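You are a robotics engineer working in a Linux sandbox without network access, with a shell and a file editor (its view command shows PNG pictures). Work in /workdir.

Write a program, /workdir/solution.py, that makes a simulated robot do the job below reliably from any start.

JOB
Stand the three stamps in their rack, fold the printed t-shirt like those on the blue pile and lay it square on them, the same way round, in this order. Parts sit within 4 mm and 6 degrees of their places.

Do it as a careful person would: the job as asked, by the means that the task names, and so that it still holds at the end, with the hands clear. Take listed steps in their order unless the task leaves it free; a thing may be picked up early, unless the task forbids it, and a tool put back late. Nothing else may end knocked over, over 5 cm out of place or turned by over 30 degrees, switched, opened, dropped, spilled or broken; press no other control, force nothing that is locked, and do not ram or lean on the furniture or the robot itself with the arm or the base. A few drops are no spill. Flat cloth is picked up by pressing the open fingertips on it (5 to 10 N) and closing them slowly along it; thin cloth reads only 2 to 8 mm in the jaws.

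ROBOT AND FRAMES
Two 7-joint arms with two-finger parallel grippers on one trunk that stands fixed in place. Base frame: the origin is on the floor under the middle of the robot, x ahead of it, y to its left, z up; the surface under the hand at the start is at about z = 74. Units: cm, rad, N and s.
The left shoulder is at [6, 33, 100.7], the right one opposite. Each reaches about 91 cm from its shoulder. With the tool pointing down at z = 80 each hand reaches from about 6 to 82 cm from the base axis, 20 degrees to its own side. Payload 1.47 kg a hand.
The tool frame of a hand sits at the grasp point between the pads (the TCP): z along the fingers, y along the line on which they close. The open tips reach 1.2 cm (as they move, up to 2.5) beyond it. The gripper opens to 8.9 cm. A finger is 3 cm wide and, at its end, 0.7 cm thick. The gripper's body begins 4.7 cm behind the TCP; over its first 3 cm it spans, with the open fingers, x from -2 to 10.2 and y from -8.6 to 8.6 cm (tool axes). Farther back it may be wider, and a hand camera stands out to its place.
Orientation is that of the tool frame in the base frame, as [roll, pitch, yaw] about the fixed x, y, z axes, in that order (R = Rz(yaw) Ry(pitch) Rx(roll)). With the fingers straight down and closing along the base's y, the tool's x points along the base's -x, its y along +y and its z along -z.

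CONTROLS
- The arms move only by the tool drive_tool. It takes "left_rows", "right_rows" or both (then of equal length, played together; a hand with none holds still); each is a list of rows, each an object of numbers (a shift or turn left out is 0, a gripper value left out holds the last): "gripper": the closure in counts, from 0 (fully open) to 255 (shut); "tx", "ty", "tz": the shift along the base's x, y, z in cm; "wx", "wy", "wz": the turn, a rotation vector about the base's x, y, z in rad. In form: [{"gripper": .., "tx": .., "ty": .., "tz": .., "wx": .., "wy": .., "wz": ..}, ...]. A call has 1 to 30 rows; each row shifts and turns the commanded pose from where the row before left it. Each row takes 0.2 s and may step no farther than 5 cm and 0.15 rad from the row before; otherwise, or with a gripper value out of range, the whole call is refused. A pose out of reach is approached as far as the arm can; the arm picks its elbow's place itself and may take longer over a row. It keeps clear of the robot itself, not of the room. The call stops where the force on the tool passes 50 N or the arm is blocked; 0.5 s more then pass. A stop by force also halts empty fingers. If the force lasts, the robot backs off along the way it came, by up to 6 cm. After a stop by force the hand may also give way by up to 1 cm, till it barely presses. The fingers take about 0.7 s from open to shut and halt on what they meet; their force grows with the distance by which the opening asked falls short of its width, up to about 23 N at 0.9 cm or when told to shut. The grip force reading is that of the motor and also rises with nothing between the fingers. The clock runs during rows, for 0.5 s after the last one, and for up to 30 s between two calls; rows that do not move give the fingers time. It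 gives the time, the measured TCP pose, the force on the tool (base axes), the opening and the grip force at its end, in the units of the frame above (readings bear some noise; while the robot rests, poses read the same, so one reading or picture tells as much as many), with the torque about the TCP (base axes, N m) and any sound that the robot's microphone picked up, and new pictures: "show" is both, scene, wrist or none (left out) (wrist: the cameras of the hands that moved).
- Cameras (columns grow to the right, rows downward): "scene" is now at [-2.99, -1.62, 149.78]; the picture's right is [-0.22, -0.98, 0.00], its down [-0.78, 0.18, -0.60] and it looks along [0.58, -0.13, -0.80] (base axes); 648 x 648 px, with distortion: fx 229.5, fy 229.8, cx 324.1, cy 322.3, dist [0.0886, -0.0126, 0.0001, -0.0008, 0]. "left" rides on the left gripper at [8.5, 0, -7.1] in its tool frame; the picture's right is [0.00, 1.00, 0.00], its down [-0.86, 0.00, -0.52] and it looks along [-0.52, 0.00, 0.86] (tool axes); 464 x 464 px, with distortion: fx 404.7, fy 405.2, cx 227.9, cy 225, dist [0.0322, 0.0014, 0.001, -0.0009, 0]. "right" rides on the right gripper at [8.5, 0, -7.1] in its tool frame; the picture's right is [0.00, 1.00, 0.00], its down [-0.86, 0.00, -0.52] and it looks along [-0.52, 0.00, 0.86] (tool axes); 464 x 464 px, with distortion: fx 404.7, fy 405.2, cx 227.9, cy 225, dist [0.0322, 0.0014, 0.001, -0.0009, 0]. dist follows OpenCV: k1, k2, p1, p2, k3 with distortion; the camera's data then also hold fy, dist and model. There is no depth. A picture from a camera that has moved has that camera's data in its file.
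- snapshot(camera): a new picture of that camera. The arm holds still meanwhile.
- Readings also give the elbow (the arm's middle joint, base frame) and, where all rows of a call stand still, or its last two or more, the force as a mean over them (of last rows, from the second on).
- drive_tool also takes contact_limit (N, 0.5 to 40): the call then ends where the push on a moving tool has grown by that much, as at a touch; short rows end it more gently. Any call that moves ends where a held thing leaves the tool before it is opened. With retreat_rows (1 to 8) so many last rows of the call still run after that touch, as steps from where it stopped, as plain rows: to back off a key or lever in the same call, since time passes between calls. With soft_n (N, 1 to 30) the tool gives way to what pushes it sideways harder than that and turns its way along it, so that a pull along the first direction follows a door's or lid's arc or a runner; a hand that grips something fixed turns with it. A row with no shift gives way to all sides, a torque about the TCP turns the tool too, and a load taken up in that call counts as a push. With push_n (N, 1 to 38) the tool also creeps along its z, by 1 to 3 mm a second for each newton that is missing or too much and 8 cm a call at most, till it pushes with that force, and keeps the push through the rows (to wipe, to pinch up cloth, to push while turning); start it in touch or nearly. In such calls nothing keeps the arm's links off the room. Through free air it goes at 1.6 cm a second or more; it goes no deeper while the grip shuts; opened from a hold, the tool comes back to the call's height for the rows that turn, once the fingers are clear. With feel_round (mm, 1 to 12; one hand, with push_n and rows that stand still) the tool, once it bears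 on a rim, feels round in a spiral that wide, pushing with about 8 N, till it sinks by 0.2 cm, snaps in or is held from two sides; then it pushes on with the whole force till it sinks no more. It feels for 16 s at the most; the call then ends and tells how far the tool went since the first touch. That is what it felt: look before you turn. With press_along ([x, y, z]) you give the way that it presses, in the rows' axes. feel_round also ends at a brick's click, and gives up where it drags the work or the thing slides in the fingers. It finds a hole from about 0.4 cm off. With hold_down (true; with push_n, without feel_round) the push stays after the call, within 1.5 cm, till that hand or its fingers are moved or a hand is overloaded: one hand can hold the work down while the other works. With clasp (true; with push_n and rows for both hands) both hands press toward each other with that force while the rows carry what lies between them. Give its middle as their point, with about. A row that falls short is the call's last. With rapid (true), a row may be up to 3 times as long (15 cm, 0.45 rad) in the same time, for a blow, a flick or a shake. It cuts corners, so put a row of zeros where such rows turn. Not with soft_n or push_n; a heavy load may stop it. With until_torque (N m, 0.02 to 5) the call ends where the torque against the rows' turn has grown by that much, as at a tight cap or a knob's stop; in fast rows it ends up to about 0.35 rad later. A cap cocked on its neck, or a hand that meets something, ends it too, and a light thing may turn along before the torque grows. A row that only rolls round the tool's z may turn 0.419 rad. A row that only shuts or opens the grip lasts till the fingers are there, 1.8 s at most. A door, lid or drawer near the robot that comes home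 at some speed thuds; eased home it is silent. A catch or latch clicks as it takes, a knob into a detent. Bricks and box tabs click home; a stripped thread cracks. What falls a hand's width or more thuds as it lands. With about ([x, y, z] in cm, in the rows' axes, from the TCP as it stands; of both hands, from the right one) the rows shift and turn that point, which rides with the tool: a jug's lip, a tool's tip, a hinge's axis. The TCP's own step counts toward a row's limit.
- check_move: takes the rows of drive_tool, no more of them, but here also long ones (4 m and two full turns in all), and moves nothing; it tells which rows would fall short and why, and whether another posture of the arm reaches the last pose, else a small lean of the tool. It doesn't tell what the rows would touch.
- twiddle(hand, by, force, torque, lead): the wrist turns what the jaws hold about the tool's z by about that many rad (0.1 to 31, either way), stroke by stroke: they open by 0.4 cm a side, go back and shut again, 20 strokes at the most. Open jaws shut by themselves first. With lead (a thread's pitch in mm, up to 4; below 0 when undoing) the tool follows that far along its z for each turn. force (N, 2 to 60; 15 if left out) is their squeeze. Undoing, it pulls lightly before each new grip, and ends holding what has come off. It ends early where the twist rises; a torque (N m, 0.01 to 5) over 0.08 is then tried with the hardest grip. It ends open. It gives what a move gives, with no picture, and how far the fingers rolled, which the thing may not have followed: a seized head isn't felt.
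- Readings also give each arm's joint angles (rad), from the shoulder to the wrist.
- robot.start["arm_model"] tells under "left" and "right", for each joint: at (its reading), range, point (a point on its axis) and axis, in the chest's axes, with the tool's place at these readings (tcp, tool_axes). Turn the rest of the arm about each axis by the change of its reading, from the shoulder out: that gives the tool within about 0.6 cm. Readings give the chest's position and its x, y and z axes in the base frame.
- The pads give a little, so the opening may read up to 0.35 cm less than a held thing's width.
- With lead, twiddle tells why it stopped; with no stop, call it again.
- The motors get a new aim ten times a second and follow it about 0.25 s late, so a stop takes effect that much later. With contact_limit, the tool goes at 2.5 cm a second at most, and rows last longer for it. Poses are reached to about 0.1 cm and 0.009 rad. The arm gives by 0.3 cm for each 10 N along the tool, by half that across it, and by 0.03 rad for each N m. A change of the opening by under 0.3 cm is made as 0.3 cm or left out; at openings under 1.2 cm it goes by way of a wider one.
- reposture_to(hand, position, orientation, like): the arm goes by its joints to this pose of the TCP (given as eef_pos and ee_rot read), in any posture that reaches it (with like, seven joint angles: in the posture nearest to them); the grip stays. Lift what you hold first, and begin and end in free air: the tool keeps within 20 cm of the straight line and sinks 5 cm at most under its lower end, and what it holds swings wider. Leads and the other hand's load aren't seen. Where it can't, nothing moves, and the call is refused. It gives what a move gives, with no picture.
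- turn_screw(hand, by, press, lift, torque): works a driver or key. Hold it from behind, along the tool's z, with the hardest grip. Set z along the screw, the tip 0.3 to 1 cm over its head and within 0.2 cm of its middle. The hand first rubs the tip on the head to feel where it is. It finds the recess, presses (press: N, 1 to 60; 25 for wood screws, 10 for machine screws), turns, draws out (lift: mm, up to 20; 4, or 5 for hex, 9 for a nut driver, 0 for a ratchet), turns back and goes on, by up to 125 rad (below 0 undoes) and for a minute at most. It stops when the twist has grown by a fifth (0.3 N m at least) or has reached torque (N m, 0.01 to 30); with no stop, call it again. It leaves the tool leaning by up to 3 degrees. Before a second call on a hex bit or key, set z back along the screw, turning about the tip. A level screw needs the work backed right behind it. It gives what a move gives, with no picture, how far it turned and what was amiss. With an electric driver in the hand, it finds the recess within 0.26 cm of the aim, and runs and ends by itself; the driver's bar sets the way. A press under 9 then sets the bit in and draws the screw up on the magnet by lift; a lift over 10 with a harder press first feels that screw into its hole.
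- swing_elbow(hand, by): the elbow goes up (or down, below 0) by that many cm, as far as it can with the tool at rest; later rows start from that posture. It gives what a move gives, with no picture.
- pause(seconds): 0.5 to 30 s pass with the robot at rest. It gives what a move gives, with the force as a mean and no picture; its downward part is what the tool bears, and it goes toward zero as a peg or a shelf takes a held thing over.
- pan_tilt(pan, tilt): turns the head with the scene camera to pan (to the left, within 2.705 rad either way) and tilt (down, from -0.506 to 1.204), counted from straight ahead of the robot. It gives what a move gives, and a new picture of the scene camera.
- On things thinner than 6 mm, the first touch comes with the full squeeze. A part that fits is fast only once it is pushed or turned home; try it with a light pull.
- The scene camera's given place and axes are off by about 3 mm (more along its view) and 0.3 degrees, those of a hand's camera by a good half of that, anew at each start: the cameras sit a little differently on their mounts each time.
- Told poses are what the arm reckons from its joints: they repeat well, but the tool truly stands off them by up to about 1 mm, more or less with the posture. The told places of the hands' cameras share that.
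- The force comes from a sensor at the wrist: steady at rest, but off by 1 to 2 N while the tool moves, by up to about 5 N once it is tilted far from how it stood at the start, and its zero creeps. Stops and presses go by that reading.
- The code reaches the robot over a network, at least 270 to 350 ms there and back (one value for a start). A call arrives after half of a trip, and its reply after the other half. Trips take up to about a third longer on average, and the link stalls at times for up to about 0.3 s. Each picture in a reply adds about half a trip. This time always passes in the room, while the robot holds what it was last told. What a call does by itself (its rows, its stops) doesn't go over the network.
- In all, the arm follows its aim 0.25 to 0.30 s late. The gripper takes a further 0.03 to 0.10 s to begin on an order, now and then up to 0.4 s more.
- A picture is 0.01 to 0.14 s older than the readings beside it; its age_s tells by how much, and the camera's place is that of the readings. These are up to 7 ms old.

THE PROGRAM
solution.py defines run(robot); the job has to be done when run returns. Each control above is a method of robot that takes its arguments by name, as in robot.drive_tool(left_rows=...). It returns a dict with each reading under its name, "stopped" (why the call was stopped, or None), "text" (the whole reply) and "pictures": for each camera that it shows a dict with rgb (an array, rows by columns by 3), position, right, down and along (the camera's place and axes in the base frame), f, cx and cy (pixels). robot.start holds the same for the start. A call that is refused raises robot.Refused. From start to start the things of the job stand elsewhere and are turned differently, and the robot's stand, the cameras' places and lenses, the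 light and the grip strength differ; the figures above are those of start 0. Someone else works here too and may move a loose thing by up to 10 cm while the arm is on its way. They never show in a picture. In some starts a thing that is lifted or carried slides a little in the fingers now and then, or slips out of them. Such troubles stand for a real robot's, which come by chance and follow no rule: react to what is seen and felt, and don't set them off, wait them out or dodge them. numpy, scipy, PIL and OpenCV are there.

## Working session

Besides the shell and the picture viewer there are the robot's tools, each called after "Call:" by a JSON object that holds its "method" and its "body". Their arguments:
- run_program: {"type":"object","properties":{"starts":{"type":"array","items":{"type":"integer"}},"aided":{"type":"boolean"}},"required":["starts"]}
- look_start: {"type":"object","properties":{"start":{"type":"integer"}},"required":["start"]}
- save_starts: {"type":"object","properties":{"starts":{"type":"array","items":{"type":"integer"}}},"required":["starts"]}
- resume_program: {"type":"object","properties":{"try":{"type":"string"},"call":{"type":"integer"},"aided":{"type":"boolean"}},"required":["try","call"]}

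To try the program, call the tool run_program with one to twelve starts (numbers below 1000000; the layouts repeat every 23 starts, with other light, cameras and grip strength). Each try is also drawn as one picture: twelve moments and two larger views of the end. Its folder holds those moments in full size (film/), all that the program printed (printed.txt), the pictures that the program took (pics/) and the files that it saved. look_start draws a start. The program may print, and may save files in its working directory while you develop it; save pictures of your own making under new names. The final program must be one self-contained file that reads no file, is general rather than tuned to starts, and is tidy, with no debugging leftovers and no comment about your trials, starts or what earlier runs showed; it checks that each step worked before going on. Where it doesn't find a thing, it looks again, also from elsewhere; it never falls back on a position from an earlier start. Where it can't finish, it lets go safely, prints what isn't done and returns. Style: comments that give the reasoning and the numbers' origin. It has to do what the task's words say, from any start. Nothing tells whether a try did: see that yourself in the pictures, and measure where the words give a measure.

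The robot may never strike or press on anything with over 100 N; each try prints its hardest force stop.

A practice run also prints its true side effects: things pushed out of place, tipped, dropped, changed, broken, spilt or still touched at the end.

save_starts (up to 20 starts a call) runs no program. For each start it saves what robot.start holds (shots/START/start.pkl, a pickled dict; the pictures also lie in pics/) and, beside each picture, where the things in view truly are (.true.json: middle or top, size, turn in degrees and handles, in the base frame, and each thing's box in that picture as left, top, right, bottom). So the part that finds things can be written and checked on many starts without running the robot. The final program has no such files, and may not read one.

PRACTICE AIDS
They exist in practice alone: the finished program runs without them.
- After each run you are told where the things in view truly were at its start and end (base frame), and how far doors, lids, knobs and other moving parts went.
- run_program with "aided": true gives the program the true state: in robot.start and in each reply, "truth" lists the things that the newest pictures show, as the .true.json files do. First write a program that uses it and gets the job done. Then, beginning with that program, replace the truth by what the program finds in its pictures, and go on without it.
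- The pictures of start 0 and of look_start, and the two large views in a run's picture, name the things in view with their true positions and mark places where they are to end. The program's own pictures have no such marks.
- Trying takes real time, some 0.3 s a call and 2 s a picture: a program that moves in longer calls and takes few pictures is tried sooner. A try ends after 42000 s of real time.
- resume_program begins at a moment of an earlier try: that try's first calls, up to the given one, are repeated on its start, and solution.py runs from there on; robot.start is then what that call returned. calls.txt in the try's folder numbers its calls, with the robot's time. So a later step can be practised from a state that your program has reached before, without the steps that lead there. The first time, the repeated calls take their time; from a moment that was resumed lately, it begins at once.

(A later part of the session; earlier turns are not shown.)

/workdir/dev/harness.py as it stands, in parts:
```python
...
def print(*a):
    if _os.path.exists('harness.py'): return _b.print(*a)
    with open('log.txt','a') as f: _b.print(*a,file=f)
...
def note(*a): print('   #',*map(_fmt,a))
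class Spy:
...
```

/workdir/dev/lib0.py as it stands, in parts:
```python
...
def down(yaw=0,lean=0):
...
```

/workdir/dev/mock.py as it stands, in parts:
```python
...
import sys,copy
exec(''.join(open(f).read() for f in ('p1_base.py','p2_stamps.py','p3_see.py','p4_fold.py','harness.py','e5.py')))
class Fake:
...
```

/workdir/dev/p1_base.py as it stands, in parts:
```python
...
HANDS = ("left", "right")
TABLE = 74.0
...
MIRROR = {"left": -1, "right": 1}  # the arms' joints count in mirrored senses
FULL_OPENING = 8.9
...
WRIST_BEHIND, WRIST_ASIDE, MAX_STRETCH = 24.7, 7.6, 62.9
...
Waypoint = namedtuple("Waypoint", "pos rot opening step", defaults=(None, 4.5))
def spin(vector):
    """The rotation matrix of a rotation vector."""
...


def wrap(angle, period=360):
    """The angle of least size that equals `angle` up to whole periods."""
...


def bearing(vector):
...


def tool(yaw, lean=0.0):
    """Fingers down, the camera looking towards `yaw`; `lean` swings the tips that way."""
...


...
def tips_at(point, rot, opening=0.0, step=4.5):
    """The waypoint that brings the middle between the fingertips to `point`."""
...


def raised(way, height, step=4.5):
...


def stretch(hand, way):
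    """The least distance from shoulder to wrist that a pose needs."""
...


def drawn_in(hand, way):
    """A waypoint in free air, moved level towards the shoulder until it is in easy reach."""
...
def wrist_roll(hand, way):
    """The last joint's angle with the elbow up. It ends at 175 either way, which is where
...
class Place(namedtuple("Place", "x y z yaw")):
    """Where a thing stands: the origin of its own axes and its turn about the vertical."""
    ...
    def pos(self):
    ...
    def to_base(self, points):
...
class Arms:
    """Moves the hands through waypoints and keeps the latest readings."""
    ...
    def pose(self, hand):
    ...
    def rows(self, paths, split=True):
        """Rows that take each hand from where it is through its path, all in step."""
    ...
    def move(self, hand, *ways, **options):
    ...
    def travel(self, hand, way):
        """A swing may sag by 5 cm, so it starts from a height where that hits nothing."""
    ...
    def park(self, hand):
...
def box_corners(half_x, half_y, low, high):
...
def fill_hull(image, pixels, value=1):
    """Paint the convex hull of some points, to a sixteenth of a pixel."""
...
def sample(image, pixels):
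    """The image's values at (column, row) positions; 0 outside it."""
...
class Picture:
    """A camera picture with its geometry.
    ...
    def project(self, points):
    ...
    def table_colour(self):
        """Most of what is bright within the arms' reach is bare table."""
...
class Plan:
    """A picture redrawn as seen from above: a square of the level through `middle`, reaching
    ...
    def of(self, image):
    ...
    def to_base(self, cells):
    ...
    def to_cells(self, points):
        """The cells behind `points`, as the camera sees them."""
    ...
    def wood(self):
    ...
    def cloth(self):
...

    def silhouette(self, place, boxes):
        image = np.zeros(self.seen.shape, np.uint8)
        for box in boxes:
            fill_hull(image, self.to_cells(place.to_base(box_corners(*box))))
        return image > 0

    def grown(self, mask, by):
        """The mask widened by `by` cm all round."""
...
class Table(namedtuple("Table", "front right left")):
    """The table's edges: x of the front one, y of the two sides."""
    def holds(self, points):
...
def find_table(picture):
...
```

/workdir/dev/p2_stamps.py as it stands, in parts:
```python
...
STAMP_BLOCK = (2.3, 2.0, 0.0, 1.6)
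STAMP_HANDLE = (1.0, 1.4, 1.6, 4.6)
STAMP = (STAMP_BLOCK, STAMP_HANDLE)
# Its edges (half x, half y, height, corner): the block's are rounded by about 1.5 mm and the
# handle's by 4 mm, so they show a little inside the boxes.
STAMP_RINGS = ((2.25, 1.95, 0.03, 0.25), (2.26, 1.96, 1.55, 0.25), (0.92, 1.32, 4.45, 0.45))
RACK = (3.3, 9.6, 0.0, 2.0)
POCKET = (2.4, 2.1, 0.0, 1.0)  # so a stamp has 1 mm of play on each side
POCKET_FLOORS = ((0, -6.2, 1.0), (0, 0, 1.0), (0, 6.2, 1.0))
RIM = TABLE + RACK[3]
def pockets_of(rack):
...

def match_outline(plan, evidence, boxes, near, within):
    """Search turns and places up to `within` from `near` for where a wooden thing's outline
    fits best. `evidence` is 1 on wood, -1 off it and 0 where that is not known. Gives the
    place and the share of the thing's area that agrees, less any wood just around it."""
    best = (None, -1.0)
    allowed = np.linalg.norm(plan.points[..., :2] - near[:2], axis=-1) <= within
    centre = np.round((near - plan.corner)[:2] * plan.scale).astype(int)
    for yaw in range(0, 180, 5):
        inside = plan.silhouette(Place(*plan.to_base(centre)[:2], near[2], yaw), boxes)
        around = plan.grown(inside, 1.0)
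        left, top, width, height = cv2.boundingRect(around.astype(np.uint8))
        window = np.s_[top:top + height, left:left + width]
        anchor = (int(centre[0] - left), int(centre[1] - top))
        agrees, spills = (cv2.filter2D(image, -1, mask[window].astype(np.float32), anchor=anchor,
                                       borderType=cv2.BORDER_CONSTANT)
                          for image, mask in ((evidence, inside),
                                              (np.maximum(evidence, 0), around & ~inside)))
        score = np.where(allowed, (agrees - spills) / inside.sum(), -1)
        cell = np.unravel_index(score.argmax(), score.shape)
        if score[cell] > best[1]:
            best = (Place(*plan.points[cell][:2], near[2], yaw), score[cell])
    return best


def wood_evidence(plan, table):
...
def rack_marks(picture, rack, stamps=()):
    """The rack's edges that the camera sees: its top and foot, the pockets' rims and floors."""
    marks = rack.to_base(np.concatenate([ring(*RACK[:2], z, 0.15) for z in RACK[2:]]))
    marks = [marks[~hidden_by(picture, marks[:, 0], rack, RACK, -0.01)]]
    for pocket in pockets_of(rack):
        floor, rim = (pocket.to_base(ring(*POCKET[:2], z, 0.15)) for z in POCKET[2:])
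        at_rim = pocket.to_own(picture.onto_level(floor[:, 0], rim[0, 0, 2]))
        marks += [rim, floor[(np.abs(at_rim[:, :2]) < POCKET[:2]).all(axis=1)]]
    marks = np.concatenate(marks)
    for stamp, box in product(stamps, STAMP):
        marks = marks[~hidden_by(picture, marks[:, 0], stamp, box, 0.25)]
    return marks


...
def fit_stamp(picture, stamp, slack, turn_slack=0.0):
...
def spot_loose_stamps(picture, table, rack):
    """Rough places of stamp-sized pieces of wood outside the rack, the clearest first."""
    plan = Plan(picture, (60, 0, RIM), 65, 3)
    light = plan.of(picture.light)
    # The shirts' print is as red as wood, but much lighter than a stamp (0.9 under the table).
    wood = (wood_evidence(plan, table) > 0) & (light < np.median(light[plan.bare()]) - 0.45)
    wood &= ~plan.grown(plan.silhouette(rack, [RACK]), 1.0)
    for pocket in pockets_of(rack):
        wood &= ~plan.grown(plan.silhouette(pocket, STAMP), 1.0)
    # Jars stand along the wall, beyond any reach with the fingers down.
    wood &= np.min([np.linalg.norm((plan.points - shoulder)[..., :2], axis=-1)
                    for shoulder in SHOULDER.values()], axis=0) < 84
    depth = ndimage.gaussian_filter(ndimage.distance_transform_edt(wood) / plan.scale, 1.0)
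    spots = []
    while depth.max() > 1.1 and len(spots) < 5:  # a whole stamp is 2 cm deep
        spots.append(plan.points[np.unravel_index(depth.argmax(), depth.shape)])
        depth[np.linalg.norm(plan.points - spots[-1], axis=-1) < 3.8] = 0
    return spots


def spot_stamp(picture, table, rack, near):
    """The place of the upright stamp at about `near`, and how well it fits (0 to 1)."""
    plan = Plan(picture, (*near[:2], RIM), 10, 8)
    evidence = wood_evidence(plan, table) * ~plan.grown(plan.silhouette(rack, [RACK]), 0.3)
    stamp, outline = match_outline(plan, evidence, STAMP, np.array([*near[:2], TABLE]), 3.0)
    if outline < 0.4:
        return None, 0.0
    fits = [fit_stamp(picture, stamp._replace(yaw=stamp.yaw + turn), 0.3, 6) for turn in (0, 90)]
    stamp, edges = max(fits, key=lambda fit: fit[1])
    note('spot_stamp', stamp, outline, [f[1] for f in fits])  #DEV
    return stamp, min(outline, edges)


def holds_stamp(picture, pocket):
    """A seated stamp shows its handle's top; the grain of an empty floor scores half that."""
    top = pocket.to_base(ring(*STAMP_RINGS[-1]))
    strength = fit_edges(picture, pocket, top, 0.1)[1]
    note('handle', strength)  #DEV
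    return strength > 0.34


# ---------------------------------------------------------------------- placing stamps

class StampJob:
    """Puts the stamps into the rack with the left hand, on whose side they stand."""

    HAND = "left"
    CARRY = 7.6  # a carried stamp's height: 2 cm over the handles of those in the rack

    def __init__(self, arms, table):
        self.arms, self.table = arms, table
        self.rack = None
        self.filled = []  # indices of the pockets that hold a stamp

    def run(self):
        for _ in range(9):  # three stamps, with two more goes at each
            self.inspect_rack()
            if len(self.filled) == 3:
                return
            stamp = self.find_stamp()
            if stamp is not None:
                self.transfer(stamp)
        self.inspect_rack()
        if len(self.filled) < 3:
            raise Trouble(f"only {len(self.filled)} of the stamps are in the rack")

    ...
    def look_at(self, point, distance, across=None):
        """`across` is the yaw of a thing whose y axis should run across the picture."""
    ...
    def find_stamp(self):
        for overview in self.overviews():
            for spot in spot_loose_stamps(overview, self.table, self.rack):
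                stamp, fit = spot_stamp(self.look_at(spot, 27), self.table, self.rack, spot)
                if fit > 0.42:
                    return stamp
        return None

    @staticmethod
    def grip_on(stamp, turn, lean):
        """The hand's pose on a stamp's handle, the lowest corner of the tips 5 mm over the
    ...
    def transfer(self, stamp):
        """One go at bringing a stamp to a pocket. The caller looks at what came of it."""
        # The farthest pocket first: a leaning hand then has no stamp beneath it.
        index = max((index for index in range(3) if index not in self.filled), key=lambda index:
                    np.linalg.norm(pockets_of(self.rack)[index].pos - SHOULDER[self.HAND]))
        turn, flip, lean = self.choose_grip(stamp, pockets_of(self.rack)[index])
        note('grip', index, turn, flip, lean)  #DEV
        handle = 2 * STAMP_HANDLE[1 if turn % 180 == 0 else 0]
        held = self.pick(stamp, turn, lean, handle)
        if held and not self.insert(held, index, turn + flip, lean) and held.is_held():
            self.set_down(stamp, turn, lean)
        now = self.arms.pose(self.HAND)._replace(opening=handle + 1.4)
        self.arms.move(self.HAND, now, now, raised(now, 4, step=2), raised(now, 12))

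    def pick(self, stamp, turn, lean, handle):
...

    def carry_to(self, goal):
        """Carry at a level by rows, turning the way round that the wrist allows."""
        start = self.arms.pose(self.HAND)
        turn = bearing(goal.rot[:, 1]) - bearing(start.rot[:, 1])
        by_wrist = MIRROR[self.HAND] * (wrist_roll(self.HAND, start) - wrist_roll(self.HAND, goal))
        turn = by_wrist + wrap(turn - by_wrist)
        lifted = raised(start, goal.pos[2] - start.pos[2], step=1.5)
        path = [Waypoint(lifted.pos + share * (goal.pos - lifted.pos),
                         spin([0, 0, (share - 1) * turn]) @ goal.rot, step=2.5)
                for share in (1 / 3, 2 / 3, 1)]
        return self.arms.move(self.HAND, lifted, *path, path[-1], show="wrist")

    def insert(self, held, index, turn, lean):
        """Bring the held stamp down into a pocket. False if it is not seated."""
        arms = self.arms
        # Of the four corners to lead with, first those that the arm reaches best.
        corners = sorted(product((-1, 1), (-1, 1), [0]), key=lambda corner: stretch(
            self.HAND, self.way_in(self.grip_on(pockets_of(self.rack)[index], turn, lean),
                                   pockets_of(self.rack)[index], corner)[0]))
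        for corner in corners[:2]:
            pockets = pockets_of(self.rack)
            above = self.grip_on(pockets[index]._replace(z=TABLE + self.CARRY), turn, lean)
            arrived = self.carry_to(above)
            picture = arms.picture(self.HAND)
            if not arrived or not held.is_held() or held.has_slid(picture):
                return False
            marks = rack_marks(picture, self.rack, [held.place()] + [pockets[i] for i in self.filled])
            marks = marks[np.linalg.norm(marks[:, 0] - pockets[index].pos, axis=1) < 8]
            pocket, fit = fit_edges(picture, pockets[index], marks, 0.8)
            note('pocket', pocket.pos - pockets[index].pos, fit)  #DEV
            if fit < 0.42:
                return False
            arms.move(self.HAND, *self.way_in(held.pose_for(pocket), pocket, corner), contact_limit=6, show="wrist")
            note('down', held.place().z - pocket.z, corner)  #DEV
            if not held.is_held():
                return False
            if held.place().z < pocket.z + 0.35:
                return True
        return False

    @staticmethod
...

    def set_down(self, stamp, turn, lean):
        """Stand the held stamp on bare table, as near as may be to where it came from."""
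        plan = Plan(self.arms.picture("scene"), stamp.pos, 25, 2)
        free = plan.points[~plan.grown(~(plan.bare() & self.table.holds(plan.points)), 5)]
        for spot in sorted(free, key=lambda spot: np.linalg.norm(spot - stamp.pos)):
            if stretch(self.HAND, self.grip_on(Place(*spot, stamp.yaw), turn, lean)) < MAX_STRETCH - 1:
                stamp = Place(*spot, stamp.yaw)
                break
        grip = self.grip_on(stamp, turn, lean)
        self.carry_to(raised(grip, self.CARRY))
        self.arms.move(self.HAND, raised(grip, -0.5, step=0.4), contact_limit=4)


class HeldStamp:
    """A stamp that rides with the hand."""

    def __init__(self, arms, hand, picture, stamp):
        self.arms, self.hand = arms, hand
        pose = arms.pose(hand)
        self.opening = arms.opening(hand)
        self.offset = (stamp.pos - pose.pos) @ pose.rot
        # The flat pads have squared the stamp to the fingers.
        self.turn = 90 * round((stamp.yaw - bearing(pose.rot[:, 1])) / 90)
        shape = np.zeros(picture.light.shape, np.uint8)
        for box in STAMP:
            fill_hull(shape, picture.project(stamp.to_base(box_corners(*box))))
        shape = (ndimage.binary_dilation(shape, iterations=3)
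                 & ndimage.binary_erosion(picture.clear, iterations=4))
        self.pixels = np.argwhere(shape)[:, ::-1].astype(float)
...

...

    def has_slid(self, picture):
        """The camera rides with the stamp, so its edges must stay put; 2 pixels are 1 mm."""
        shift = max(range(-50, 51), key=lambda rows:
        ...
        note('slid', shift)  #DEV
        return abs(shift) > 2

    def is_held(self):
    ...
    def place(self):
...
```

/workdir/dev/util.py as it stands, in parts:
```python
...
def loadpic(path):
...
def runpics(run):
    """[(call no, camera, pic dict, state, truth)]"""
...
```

```bash
cd /workdir/runs; awk '/^SHIRT/{exit} 1' 012_start20/log.txt | sed 's/ e\[.*j\[[^]]*\]//' | sed -n 6,57p | cut -c1-190; cd ../dev; cat t7.py; python3 t7.py 012_start20 7,12,15,16,17,18,19,20,21,22,29,30,31,32,33,67 2>&1 | tail -20 | cut -c1-200
```

```text
@5 [14|12] repos l:[62.71, 30.99, 93.58] F[-0.4, 0.3, -0.1] w8.87 
@6 snapshot left 
   # rack [65.56, 31.86, 74.0, 26.84] 0.75
   # handle 0.2
   # handle 0.14
   # handle 0.24
@7 [20|16] repos l:[35.99, 35.99, 116.03] F[-0.3, 0.4, 0.0] w8.87 
@8 snapshot scene 
@9 [22|19] repos l:[42.35, 14.56, 92.45] F[-0.4, 0.2, -0.5] w8.87 
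@10 snapshot left 
   # spot_stamp [42.6, 10.96, 74.0, 80.77] 0.83 [0.71, 0.45]
   # grip 0.0 90.0 0.0 0.0
@11 [26|23] repos l:[42.55, 10.97, 89.53] F[-0.6, 0.5, -0.4] w8.87 
@12 [28|25] drive l:[42.64, 10.96, 86.05] F[-0.1, 0.4, 0.0] w3.76 left 
   # pick [42.7, 10.81, 74.0, 80.77] 0.68
@13 [32|28] drive l:[42.71, 10.81, 78.51] F[0.5, 0.1, 0.4] w3.76 left 
@14 [34|30] drive l:[42.71, 10.8, 78.53] F[0.4, 0.1, 0.3] w1.99 left 
   # held [-0.01, 0.13, 4.53] [-0.18, 0.14, 0.0] 0.61
@15 [39|35] drive l:[68.36, 26.34, 86.04] F[0.3, 0.3, -0.3] w1.99 left 
   # slid 0.0
   # pocket [-0.14, 0.17, 0.0] 0.63
@16 [46|43] drive l:[68.26, 26.59, 79.96] F[-0.1, 0.6, 0.1] w1.99 left stopped in row 23 (left hand): the force on the tool changed by as much as was asked; the commanded pose now lies on th
   # down 0.43 [-1.0, 1.0, 0.0]
@17 [49|47] drive l:[68.27, 26.3, 86.04] F[0.1, 0.3, -0.7] w1.99 left 
   # slid -6.0
@18 snapshot scene 
@19 [54|53] drive l:[42.61, 13.02, 86.17] F[-0.2, 0.2, -0.7] w1.99 left 
@20 [59|57] drive l:[42.59, 13.0, 78.93] F[-0.3, 0.8, 0.3] w1.99 stopped in row 20 (left hand): the force on the tool changed by as much as was asked; the commanded pose now lies on the row'
@21 [61|59] drive l:[42.62, 12.97, 90.99] F[-0.1, 0.6, -0.4] w3.4 
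@22 [64|61] repos l:[62.35, 30.28, 93.56] F[-0.1, 0.1, 0.2] w3.4 
@23 snapshot left 
   # rack [65.51, 32.04, 74.0, 26.33] 0.77
   # handle 0.24
   # handle 0.15
   # handle 0.22
@24 [69|65] repos l:[35.94, 36.0, 115.98] F[-0.4, 0.5, -0.3] w3.4 
@25 snapshot scene 
@26 [71|68] repos l:[42.21, 16.55, 92.43] F[-0.2, 0.2, -0.3] w3.4 
@27 snapshot left 
   # spot_stamp [42.45, 13.04, 74.0, 80.47] 0.82 [0.71, 0.49]
   # grip 0.0 90.0 0.0 0.0
@28 [76|71] repos l:[42.43, 13.06, 89.52] F[0.1, -0.3, -0.6] w3.4 
@29 [77|73] drive l:[42.49, 13.02, 86.05] F[0.2, 0.0, 0.1] w3.8 left 
   # pick [42.42, 12.92, 74.0, 80.25] 0.67
@30 [82|76] drive l:[42.4, 12.9, 78.51] F[-0.1, 0.1, 0.2] w3.8 left 
@31 [84|78] drive l:[42.4, 12.94, 78.51] F[0.2, 0.0, 0.0] w1.99 left 
   # held [0.02, 0.09, 4.51] [-0.03, 0.08, 0.0] 0.63
@32 [86|81] drive l:[44.11, 13.76, 86.14] F[0.1, 0.3, -0.5] w0.0 left stopped in row 7 (left hand): the held thing left the tool; the commanded pose is now the measured one
@33 [88|83] drive l:[44.09, 13.81, 98.2] F[0.8, -0.2, -0.9] w3.4 
@34 [90|85] repos l:[62.27, 30.42, 93.52] F[0.1, -0.1, -0.2] w3.4 
@35 snapshot left 
   # rack [65.48, 32.03, 74.0, 26.47] 0.77
from t3 import *
run=sys.argv[1]; want=list(map(int,sys.argv[2:]))
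ims=[]
for n,P,pose,st,tr in pics(run):
    if n not in want: continue
    im=(255*(P.rgb/255.)**.7).astype(np.uint8).copy(); cv2.putText(im,str(n),(3,16),0,.55,(255,0,0),2); ims.append(im)
    S=[t for t in tr if t['name']=='carved stamp']
    if S:
        h=min(S,key=lambda s:np.linalg.norm(s['centre']-pose.pos)); print(n,pose.pos,h['centre'],h['yaw'],h['tilt'],((h['centre']-pose.pos)@pose.rot).round(2))
save('a.png',grid(ims,4))
Traceback (most recent call last):
  File "/workdir/dev/t7.py", line 2, in <module>
    run=sys.argv[1]; want=list(map(int,sys.argv[2:]))
                          ~~~~^^^^^^^^^^^^^^^^^^^^^^^
ValueError: invalid literal for int() with base 10: '7,12,15,16,17,18,19,20,21,22,29,30,31,32,33,67'
```

```bash
cd /workdir/dev; python3 t7.py 012_start20 14 15 16 17 31 32 67 69 2>&1 | tail -20 | cut -c1-200; python3 - <<'EOF'
from util import *
R,L=runpics('012_start20')
for n,c,f,st,tr in L:
    if n==67: print([t for t in tr if t['name']=='carved stamp'])
EOF
```

```text
14 [42.71 10.8  78.53] [42.7, 10.8, 76.3] -100.0 0 [-0.01  0.    2.23]
15 [68.36 26.34 86.04] [68.4, 26.4, 83.8] -153.0 0 [-0.04 -0.07  2.24]
16 [68.26 26.59 79.96] [68.2, 26.6, 77.3] -153.0 0 [-0.05  0.03  2.66]
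17 [68.27 26.3  86.04] [68.3, 26.3, 83.4] -153.0 0 [ 0.02 -0.02  2.64]
31 [42.4  12.94 78.51] [42.5, 12.9, 76.3] -100.0 0 [0.11 0.02 2.21]
32 [44.11 13.76 86.14] [43.8, 12.2, 75.9] -45.0 115 [ 0.02  1.57 10.24]
67 [43.88 15.66 92.6 ] [43.8, 12.2, 75.9] -45.0 115 [-5.72  0.52 16.06]
69 [ 55.41   9.2  108.57] [43.8, 12.2, 75.9] -45.0 115 [-20.42  11.07  25.92]
[{'name': 'carved stamp', 'centre': [64.9, 32.2, 77.3], 'size': [4.6, 4.0, 4.6], 'yaw': 26.0, 'tilt': 0, 'foot_top_z': [75.0, 79.6]}, {'name': 'carved stamp', 'centre': [67.8, 26.7, 77.3], 'size': [4.6, 4.0, 4.6], 'yaw': -153.0, 'tilt': 0, 'foot_top_z': [75.0, 79.6]}, {'name': 'carved stamp', 'centre': [43.8, 12.2, 75.9], 'size': [4.6, 4.0, 4.6], 'yaw': -45.0, 'tilt': 115, 'foot_top_z': [72.8, 78.9]}]
```

View /workdir/dev/a.png

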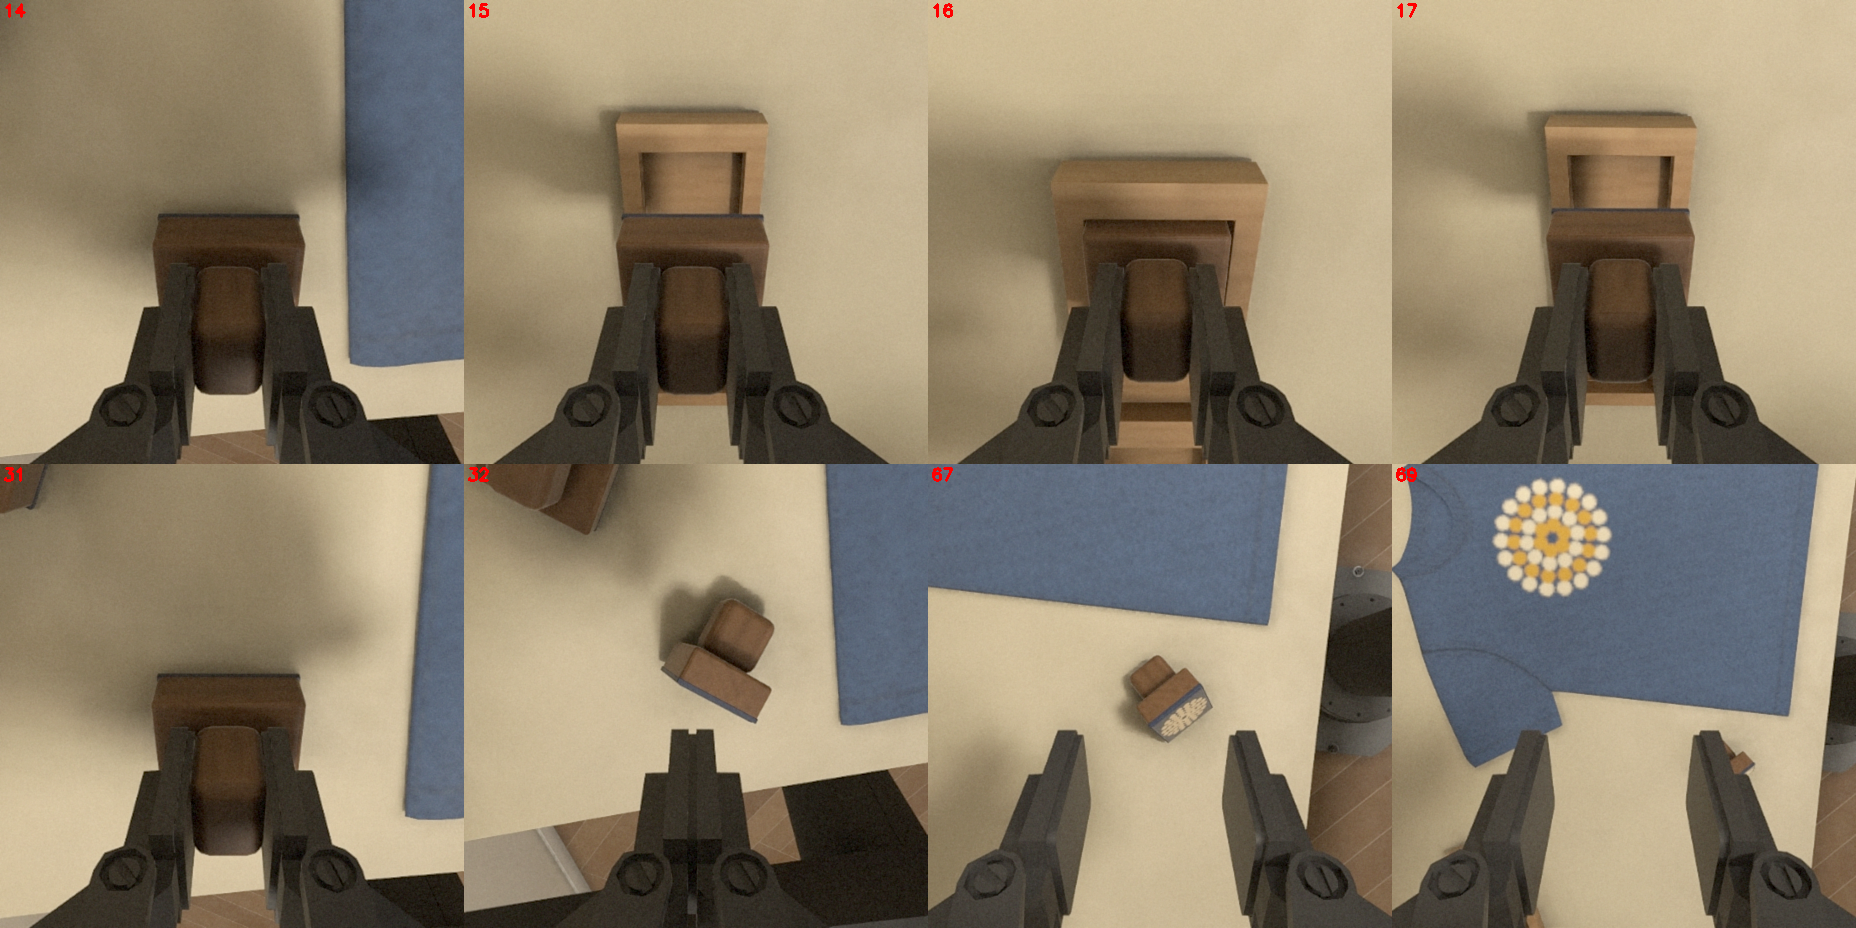

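```bash
cd /workdir/dev && python3 - <<'EOF'
s=open('p1_base.py').read()
s=s.replace('''    def silhouette(self, place, boxes):
        image = np.zeros(self.seen.shape, np.uint8)
        for box in boxes:
            fill_hull(image, self.to_cells(place.to_base(box_corners(*box))))
''','''    def silhouette(self, place, shape):
        """The cells hidden by a thing. Its shape is a list of convex parts, given by corners."""
        image = np.zeros(self.seen.shape, np.uint8)
        for corners in shape:
            fill_hull(image, self.to_cells(place.to_base(corners)))
''')
open('p1_base.py','w').write(s)
s=open('p2_stamps.py').read()
def rep(a,b):
    global s
    assert s.count(a)==1,(a,s.count(a))
    s=s.replace(a,b)
rep('STAMP = (STAMP_BLOCK, STAMP_HANDLE)\n','STAMP_SHAPE = [box_corners(*STAMP_BLOCK), box_corners(*STAMP_HANDLE)]\n')
rep('RACK = (3.3, 9.6, 0.0, 2.0)\n','RACK = (3.3, 9.6, 0.0, 2.0)\nRACK_SHAPE = [box_corners(*RACK)]\n')
s=s.replace('[RACK]','RACK_SHAPE')
rep('''def match_outline(plan, evidence, boxes, near, within):''','''def fallen_shape(turn):
    """The wood that shows of a stamp that has fallen over its x (`turn` 0) or its y (90). It
    rests on an edge of the block and one of the handle, which points along the place's x."""
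    block, handle = (corners @ spin([0, 0, turn]) - (0, 0, STAMP_BLOCK[3])
                     for corners in STAMP_SHAPE)
    edge, end = block.max(axis=0), handle.max(axis=0)
    tilt = spin([0, 90 + bearing((end[2], edge[0] - end[0])), 0])
    block = block[(block[:, 0] < 0) | (block[:, 2] > -1)]  # the rubber face is no wood
    return [corners @ tilt.T + (0, 0, edge[0] * tilt[0, 2]) for corners in (block, handle)]


def match_outline(plan, evidence, shape, near, within, turns=180):''')
rep('for yaw in range(0, 180, 5):','for yaw in range(0, turns, 5):')
rep('near[2], yaw), boxes)','near[2], yaw), shape)')
rep('product(stamps, STAMP):','product(stamps, (STAMP_BLOCK, STAMP_HANDLE)):')
rep('plan.silhouette(pocket, STAMP)','plan.silhouette(pocket, STAMP_SHAPE)')
a=s.index('def spot_stamp('); b=s.index('def holds_stamp')
s=s[:a]+'''def spot_stamp(picture, table, rack, near):
    """The place of the stamp at about `near` (None if there is none) and whether it stands."""
    plan, near = Plan(picture, (*near[:2], RIM), 10, 8), np.array([*near[:2], TABLE])
    evidence = wood_evidence(plan, table) * ~plan.grown(plan.silhouette(rack, RACK_SHAPE), 0.3)
    stamp, outline = match_outline(plan, evidence, STAMP_SHAPE, near, 3.0)
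    stamp, edges = max((fit_stamp(picture, stamp._replace(yaw=stamp.yaw + turn), 0.3, 6)
                        for turn in (0, 90)), key=lambda fit: fit[1])
    note('spot_stamp', stamp, outline, edges)  #DEV
    if min(outline, edges) > 0.5:
        return stamp, True
    stamp, outline = max((match_outline(plan, evidence, fallen_shape(turn), near, 3.0, 360)
                          for turn in (0, 90)), key=lambda fit: fit[1])
    note('fallen', stamp, outline)  #DEV
    return (stamp if outline > 0.4 else None), False


def spot_stamp_on_rack(picture, rack, seated):
    """The middle of a stamp that lies on or against the rack, or None. Its wood is darker than
    the rack's by about 0.6."""
    plan = Plan(picture, (*rack[:2], RIM + 1), 15, 6)
    light, near = plan.of(picture.light), plan.silhouette(rack, RACK_SHAPE)
    dark = plan.grown(near, 4) & plan.seen & (light < np.percentile(light[near], 80) - 0.42)
    dark &= ~plan.bare() & (near | plan.wood())
    for stamp in seated:
        dark &= ~plan.grown(plan.silhouette(stamp, STAMP_SHAPE), 0.3)
    share = ndimage.gaussian_filter(dark.astype(float), 1.5 * plan.scale)
    note('on rack', share.max(), plan.points[np.unravel_index(share.argmax(), share.shape)])  #DEV
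    if share.max() < 0.45:
        return None
    return plan.points[np.unravel_index(share.argmax(), share.shape)]


'''+s[b:]
rep('''            stamp = self.find_stamp()
            if stamp is not None:
                self.transfer(stamp)
''','''            stamp, stands = self.find_stamp()
            if stands:
                self.transfer(stamp)
            elif stamp is not None:
                self.stand_up(stamp)
            else:
                self.take_off_rack()
''')
rep('''                stamp, fit = spot_stamp(self.look_at(spot, 27), self.table, self.rack, spot)
                if fit > 0.42:
                    return stamp
        return None
''','''                stamp, stands = spot_stamp(self.look_at(spot, 27), self.table, self.rack, spot)
                if stamp is not None:
                    return stamp, stands
        return None, False
''')
rep('''            self.set_down(stamp, turn, lean)
        now = self.arms.pose(self.HAND)._replace(opening=handle + 1.4)
        self.arms.move(self.HAND, now, now, raised(now, 4, step=2), raised(now, 12))
''','''            self.set_down(self.grip_on(stamp, turn, lean))
        self.let_go()

    def let_go(self):
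        opening = min(self.arms.opening(self.HAND) + 1.4, FULL_OPENING)
        now = self.arms.pose(self.HAND)._replace(opening=opening)
        self.arms.move(self.HAND, now, now, now, raised(now, 4, step=2), raised(now, 12))

    def seize(self, grip):
        """Come down on a fallen stamp with the fingers wide. True if they shut on something."""
        arms = self.arms
        arms.travel(self.HAND, drawn_in(self.HAND, raised(grip, 12)._replace(opening=7.0)))
        arms.move(self.HAND, raised(grip, 6), grip, contact_limit=4)
        arms.move(self.HAND, *[arms.pose(self.HAND)._replace(opening=width)
                               for width in (5.5, 4.5, 3.5, 0, 0)], show="wrist")
        return 1.5 < arms.opening(self.HAND) < 2 * RACK[0] - 0.5

    def stand_up(self, stamp):
        """Take a fallen stamp by the sides of its block and tip it back by 80 degrees, from
        where it settles on its face. The camera lets the hand lean 25 degrees to its side."""
        middle = stamp.to_base((0, 0, 2.1))
        grip, tipped = (Waypoint(middle - 1.2 * rot[:, 2], rot)
                        for rot in (tool(stamp.yaw + 180, lean) for lean in (25, -55)))
        if abs(wrist_roll(self.HAND, grip)) > 140 or stretch(self.HAND, grip) > MAX_STRETCH:
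            # The hand cannot get there, so this go only turns the stamp by a quarter.
            grip = Waypoint(middle + (0, 0, 1.2), tool(stamp.yaw))
            if abs(wrist_roll(self.HAND, grip)) > 90:
                grip = grip._replace(rot=tool(stamp.yaw + 180))
            tipped = grip._replace(
                rot=spin([0, 0, -90 * np.sign(wrist_roll(self.HAND, grip))]) @ grip.rot)
        if self.seize(grip):
            self.set_down(tipped)
        self.let_go()

    def take_off_rack(self):
        """Bring a stamp that has dropped onto the rack back to the table, however it lies."""
        seated = [pockets_of(self.rack)[index] for index in self.filled]
        picture = self.look_at(self.rack.pos, 30, across=self.rack.yaw)
        spot = spot_stamp_on_rack(picture, self.rack, seated)
        if spot is None:
            return
        # The fingers shut across the rack, clear of the stamps that stand in it.
        grip = min((tips_at((*spot[:2], RIM + 0.3), tool(self.rack.yaw + turn))
                    for turn in (-90, 90)), key=lambda way: abs(wrist_roll(self.HAND, way)))
        if self.seize(grip._replace(opening=None)):
            self.set_down(raised(grip, TABLE - RIM))
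        self.let_go()
''')
a=s.index('    def carry_to'); b=s.index('    def insert')
s=s[:a]+'''    def carry_to(self, goal):
        """Carry at a level by rows, turning the way round that the wrist allows."""
        start = self.arms.pose(self.HAND)
        turn = bearing(goal.rot[:, 1]) - bearing(start.rot[:, 1])
        by_wrist = MIRROR[self.HAND] * (wrist_roll(self.HAND, start) - wrist_roll(self.HAND, goal))
        turn = by_wrist + wrap(turn - by_wrist)
        lifted = raised(start, goal.pos[2] - start.pos[2], step=1.5)
        path = [Waypoint(lifted.pos + share * (goal.pos - lifted.pos),
                         spin([0, 0, share * turn]) @ start.rot, step=2.5)
                for share in (1 / 3, 2 / 3, 1)]
        if dev_drop(self, lifted, path): return False  #DEV
        return self.arms.move(self.HAND, lifted, *path, goal, show="wrist")

'''+s[b:]
rep('or held.has_slid(picture):','or abs(held.slid_by(picture)) > 0.15:')
rep('''            note('down', held.place().z - pocket.z, corner)  #DEV
            if not held.is_held():
                return False
            if held.place().z < pocket.z + 0.35:
''','''            if not held.is_held():
                return False
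            height = held.place().z - held.slid_by(arms.picture(self.HAND)) - pocket.z
            note('down', height, corner)  #DEV
            if abs(height) < 0.35:
''')
a=s.index('    def set_down'); b=s.index('class HeldStamp')
s=s[:a]+'''    def set_down(self, wish):
        """Lower the held stamp until it touches, with the hand's pose as near to `wish` as bare
        table and the arm allow. A leaning hand needs room under its body too."""
        plan = Plan(self.arms.picture("scene"), (*wish.pos[:2], TABLE), 35, 1)
        bare = plan.bare() & self.table.holds(plan.points)
        low = ~plan.grown(~ndimage.binary_closing(bare | plan.cloth()), 5) * 1.0
        options = [(np.inf, wish)]
        for spot, turn in product(plan.points[~plan.grown(~bare, 5)][::3], range(-180, 180, 30)):
            way = Waypoint(np.array([*spot[:2], wish.pos[2]]), spin([0, 0, turn]) @ wish.rot)
            body = spot - np.outer((7, 14), way.rot[:, 2] * (1, 1, 0))
            # Under 25 cm of stretch the elbow is bent as far as it goes.
            if (25 < stretch(self.HAND, way) < MAX_STRETCH - 2
                    and abs(wrist_roll(self.HAND, way)) < 120
                    and sample(low, plan.to_cells(body)).all()):
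                options.append((np.linalg.norm(way.pos - wish.pos) + 0.1 * abs(turn), way))
        way = min(options, key=lambda option: option[0])[1]
        self.carry_to(raised(way, self.CARRY))
        self.arms.move(self.HAND, raised(way, -0.5, step=0.4), contact_limit=4)


'''+s[b:]
rep('''        for box in STAMP:
            fill_hull(shape, picture.project(stamp.to_base(box_corners(*box))))
''','''        for corners in STAMP_SHAPE:
            fill_hull(shape, picture.project(stamp.to_base(corners)))
''')
rep('''    def has_slid(self, picture):
        """The camera rides with the stamp, so its edges must stay put; 2 pixels are 1 mm."""''','''    def slid_by(self, picture):
        """How far the stamp has slid down. The camera rides with the hand, so the stamp's edges
        stay put unless it does; a centimetre moves them up by about 14 rows."""''')
rep('return abs(shift) > 2','return -shift / 14')
open('p2_stamps.py','w').write(s)
h=open('harness.py').read()
h+='''DROPS=[]
def dev_drop(job,lifted,path):
    # development only: open the fingers in mid carry, to practise the recovery
    if sys._getframe(2).f_code.co_name!='insert' or not DROPS: return False
    d=DROPS.pop(0)
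    if d is None: return False
    k,tilt,off=d
    ways=([lifted]+path)[:k+1]; w=ways[-1]; w=w._replace(pos=w.pos+off,rot=w.rot@spin(tilt))
    job.arms.move('left',*ways,w,w,w._replace(opening=8),w._replace(opening=8),w._replace(opening=8),ways[-1]._replace(opening=0)); print('DROPPED'); return True
import sys
'''
open('harness.py','w').write(h)
EOF
cat e4.py; cat > t10.py <<'EOF'
from util import *
import time
exec(''.join(open(f).read() for f in ('p1_base.py','p2_stamps.py','harness.py')))
R,L=runpics('012_start20')
tc=Picture(loadpic(R+'/pics/000_left.png')).table_colour()
for n,c,f,st,tr in L:
    if n in (67,):
        t=time.time(); print(spot_stamp(Picture(loadpic(f),tc),Table(32,-85,55),Place(65,32,74,26),np.array([43.3,12.6,76])),time.time()-t)
for t in (0,90): print([ (c.min(0).round(2),c.max(0).round(2)) for c in fallen_shape(t)])
EOF
python3 t10.py; cat ../runs/01*/log.txt ../runs/009*/log.txt | grep "# spot_stamp" | sed 's/.*\] \([0-9.]*\) \[\(.*\), \(.*\)\]/\1 \2 \3/' | awk '{m=$2>$3?$2:$3; print $1, m}' | sort -n | awk 'NR<6{print} {if(!mn||$2<mn)mn=$2} END{print mn, NR}'
```

```text
def run(robot):
    robot=Spy(robot)
    arms=Arms(robot)
    for h in HANDS: arms.park(h)
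    arms.reading=robot.pan_tilt(pan=-0.15,tilt=0.93)
    table=find_table(arms.picture('scene')); note('table',table)
    try: StampJob(arms,table).run()
    except Trouble as e: print('TROUBLE',e)
    arms.park('left'); arms.picture('scene')
   # spot_stamp [43.89, 11.81, 74.0, 37.72] 0.19 0.48
   # fallen [43.55, 12.48, 74.0, 310.0] 0.5
(Place(x=np.float64(43.55), y=np.float64(12.475), z=np.float64(74.0), yaw=310), False) 0.742804765701294
[(array([-0.91, -2.  ,  0.  ]), array([0.91, 2.  , 4.86])), (array([-0.4, -1.4,  0. ]), array([3.15, 1.4 , 3.03]))]
[(array([-1.18, -2.3 ,  0.  ]), array([0.39, 2.3 , 4.24])), (array([-0.27, -1.  ,  0.  ]), array([3.22, 1.  , 3.33]))]
0.77 0.69
0.77 0.7
0.78 0.65
0.78 0.74
0.79 0.69
0.62 77
```

```bash
cd /workdir/dev && sed -i 's/lifted, \*path, goal, show="wrist"/lifted, *path, goal, goal, show="wrist"/' p2_stamps.py && sed -i 's/for _ in range(9):  # three stamps, with two more goes at each/for _ in range(12):  # three stamps, with three more goes for each/' p2_stamps.py && cat > e4.py <<'EOF'
def run(robot):
    robot=Spy(robot)
    arms=Arms(robot)
    rng=np.random.default_rng(int(robot.start['pictures']['scene']['f']*1000))
    def tilt(a):
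        v=rng.normal(size=2); v=v/np.linalg.norm(v)*a; return [v[0],v[1],0]
    DROPS.extend([(1,tilt(32),np.array([0,0,1.])),None,(3,tilt(5),np.r_[rng.uniform(-2.5,2.5,2),0]),None,(int(rng.choice([0,2,3])),tilt(rng.uniform(10,30)),np.r_[rng.uniform(-1,1,2),1])])
    for h in HANDS: arms.park(h)
    arms.reading=robot.pan_tilt(pan=-0.15,tilt=0.93)
    table=find_table(arms.picture('scene')); note('table',table)
    try: StampJob(arms,table).run()
    except Trouble as e: print('TROUBLE',e)
    arms.park('left'); arms.picture('scene')
EOF
cat p1_base.py p2_stamps.py harness.py e4.py > ../solution.py; python3 -m pyflakes ../solution.py 2>&1 | head
```

```text
python3.13: No module named pyflakes
```

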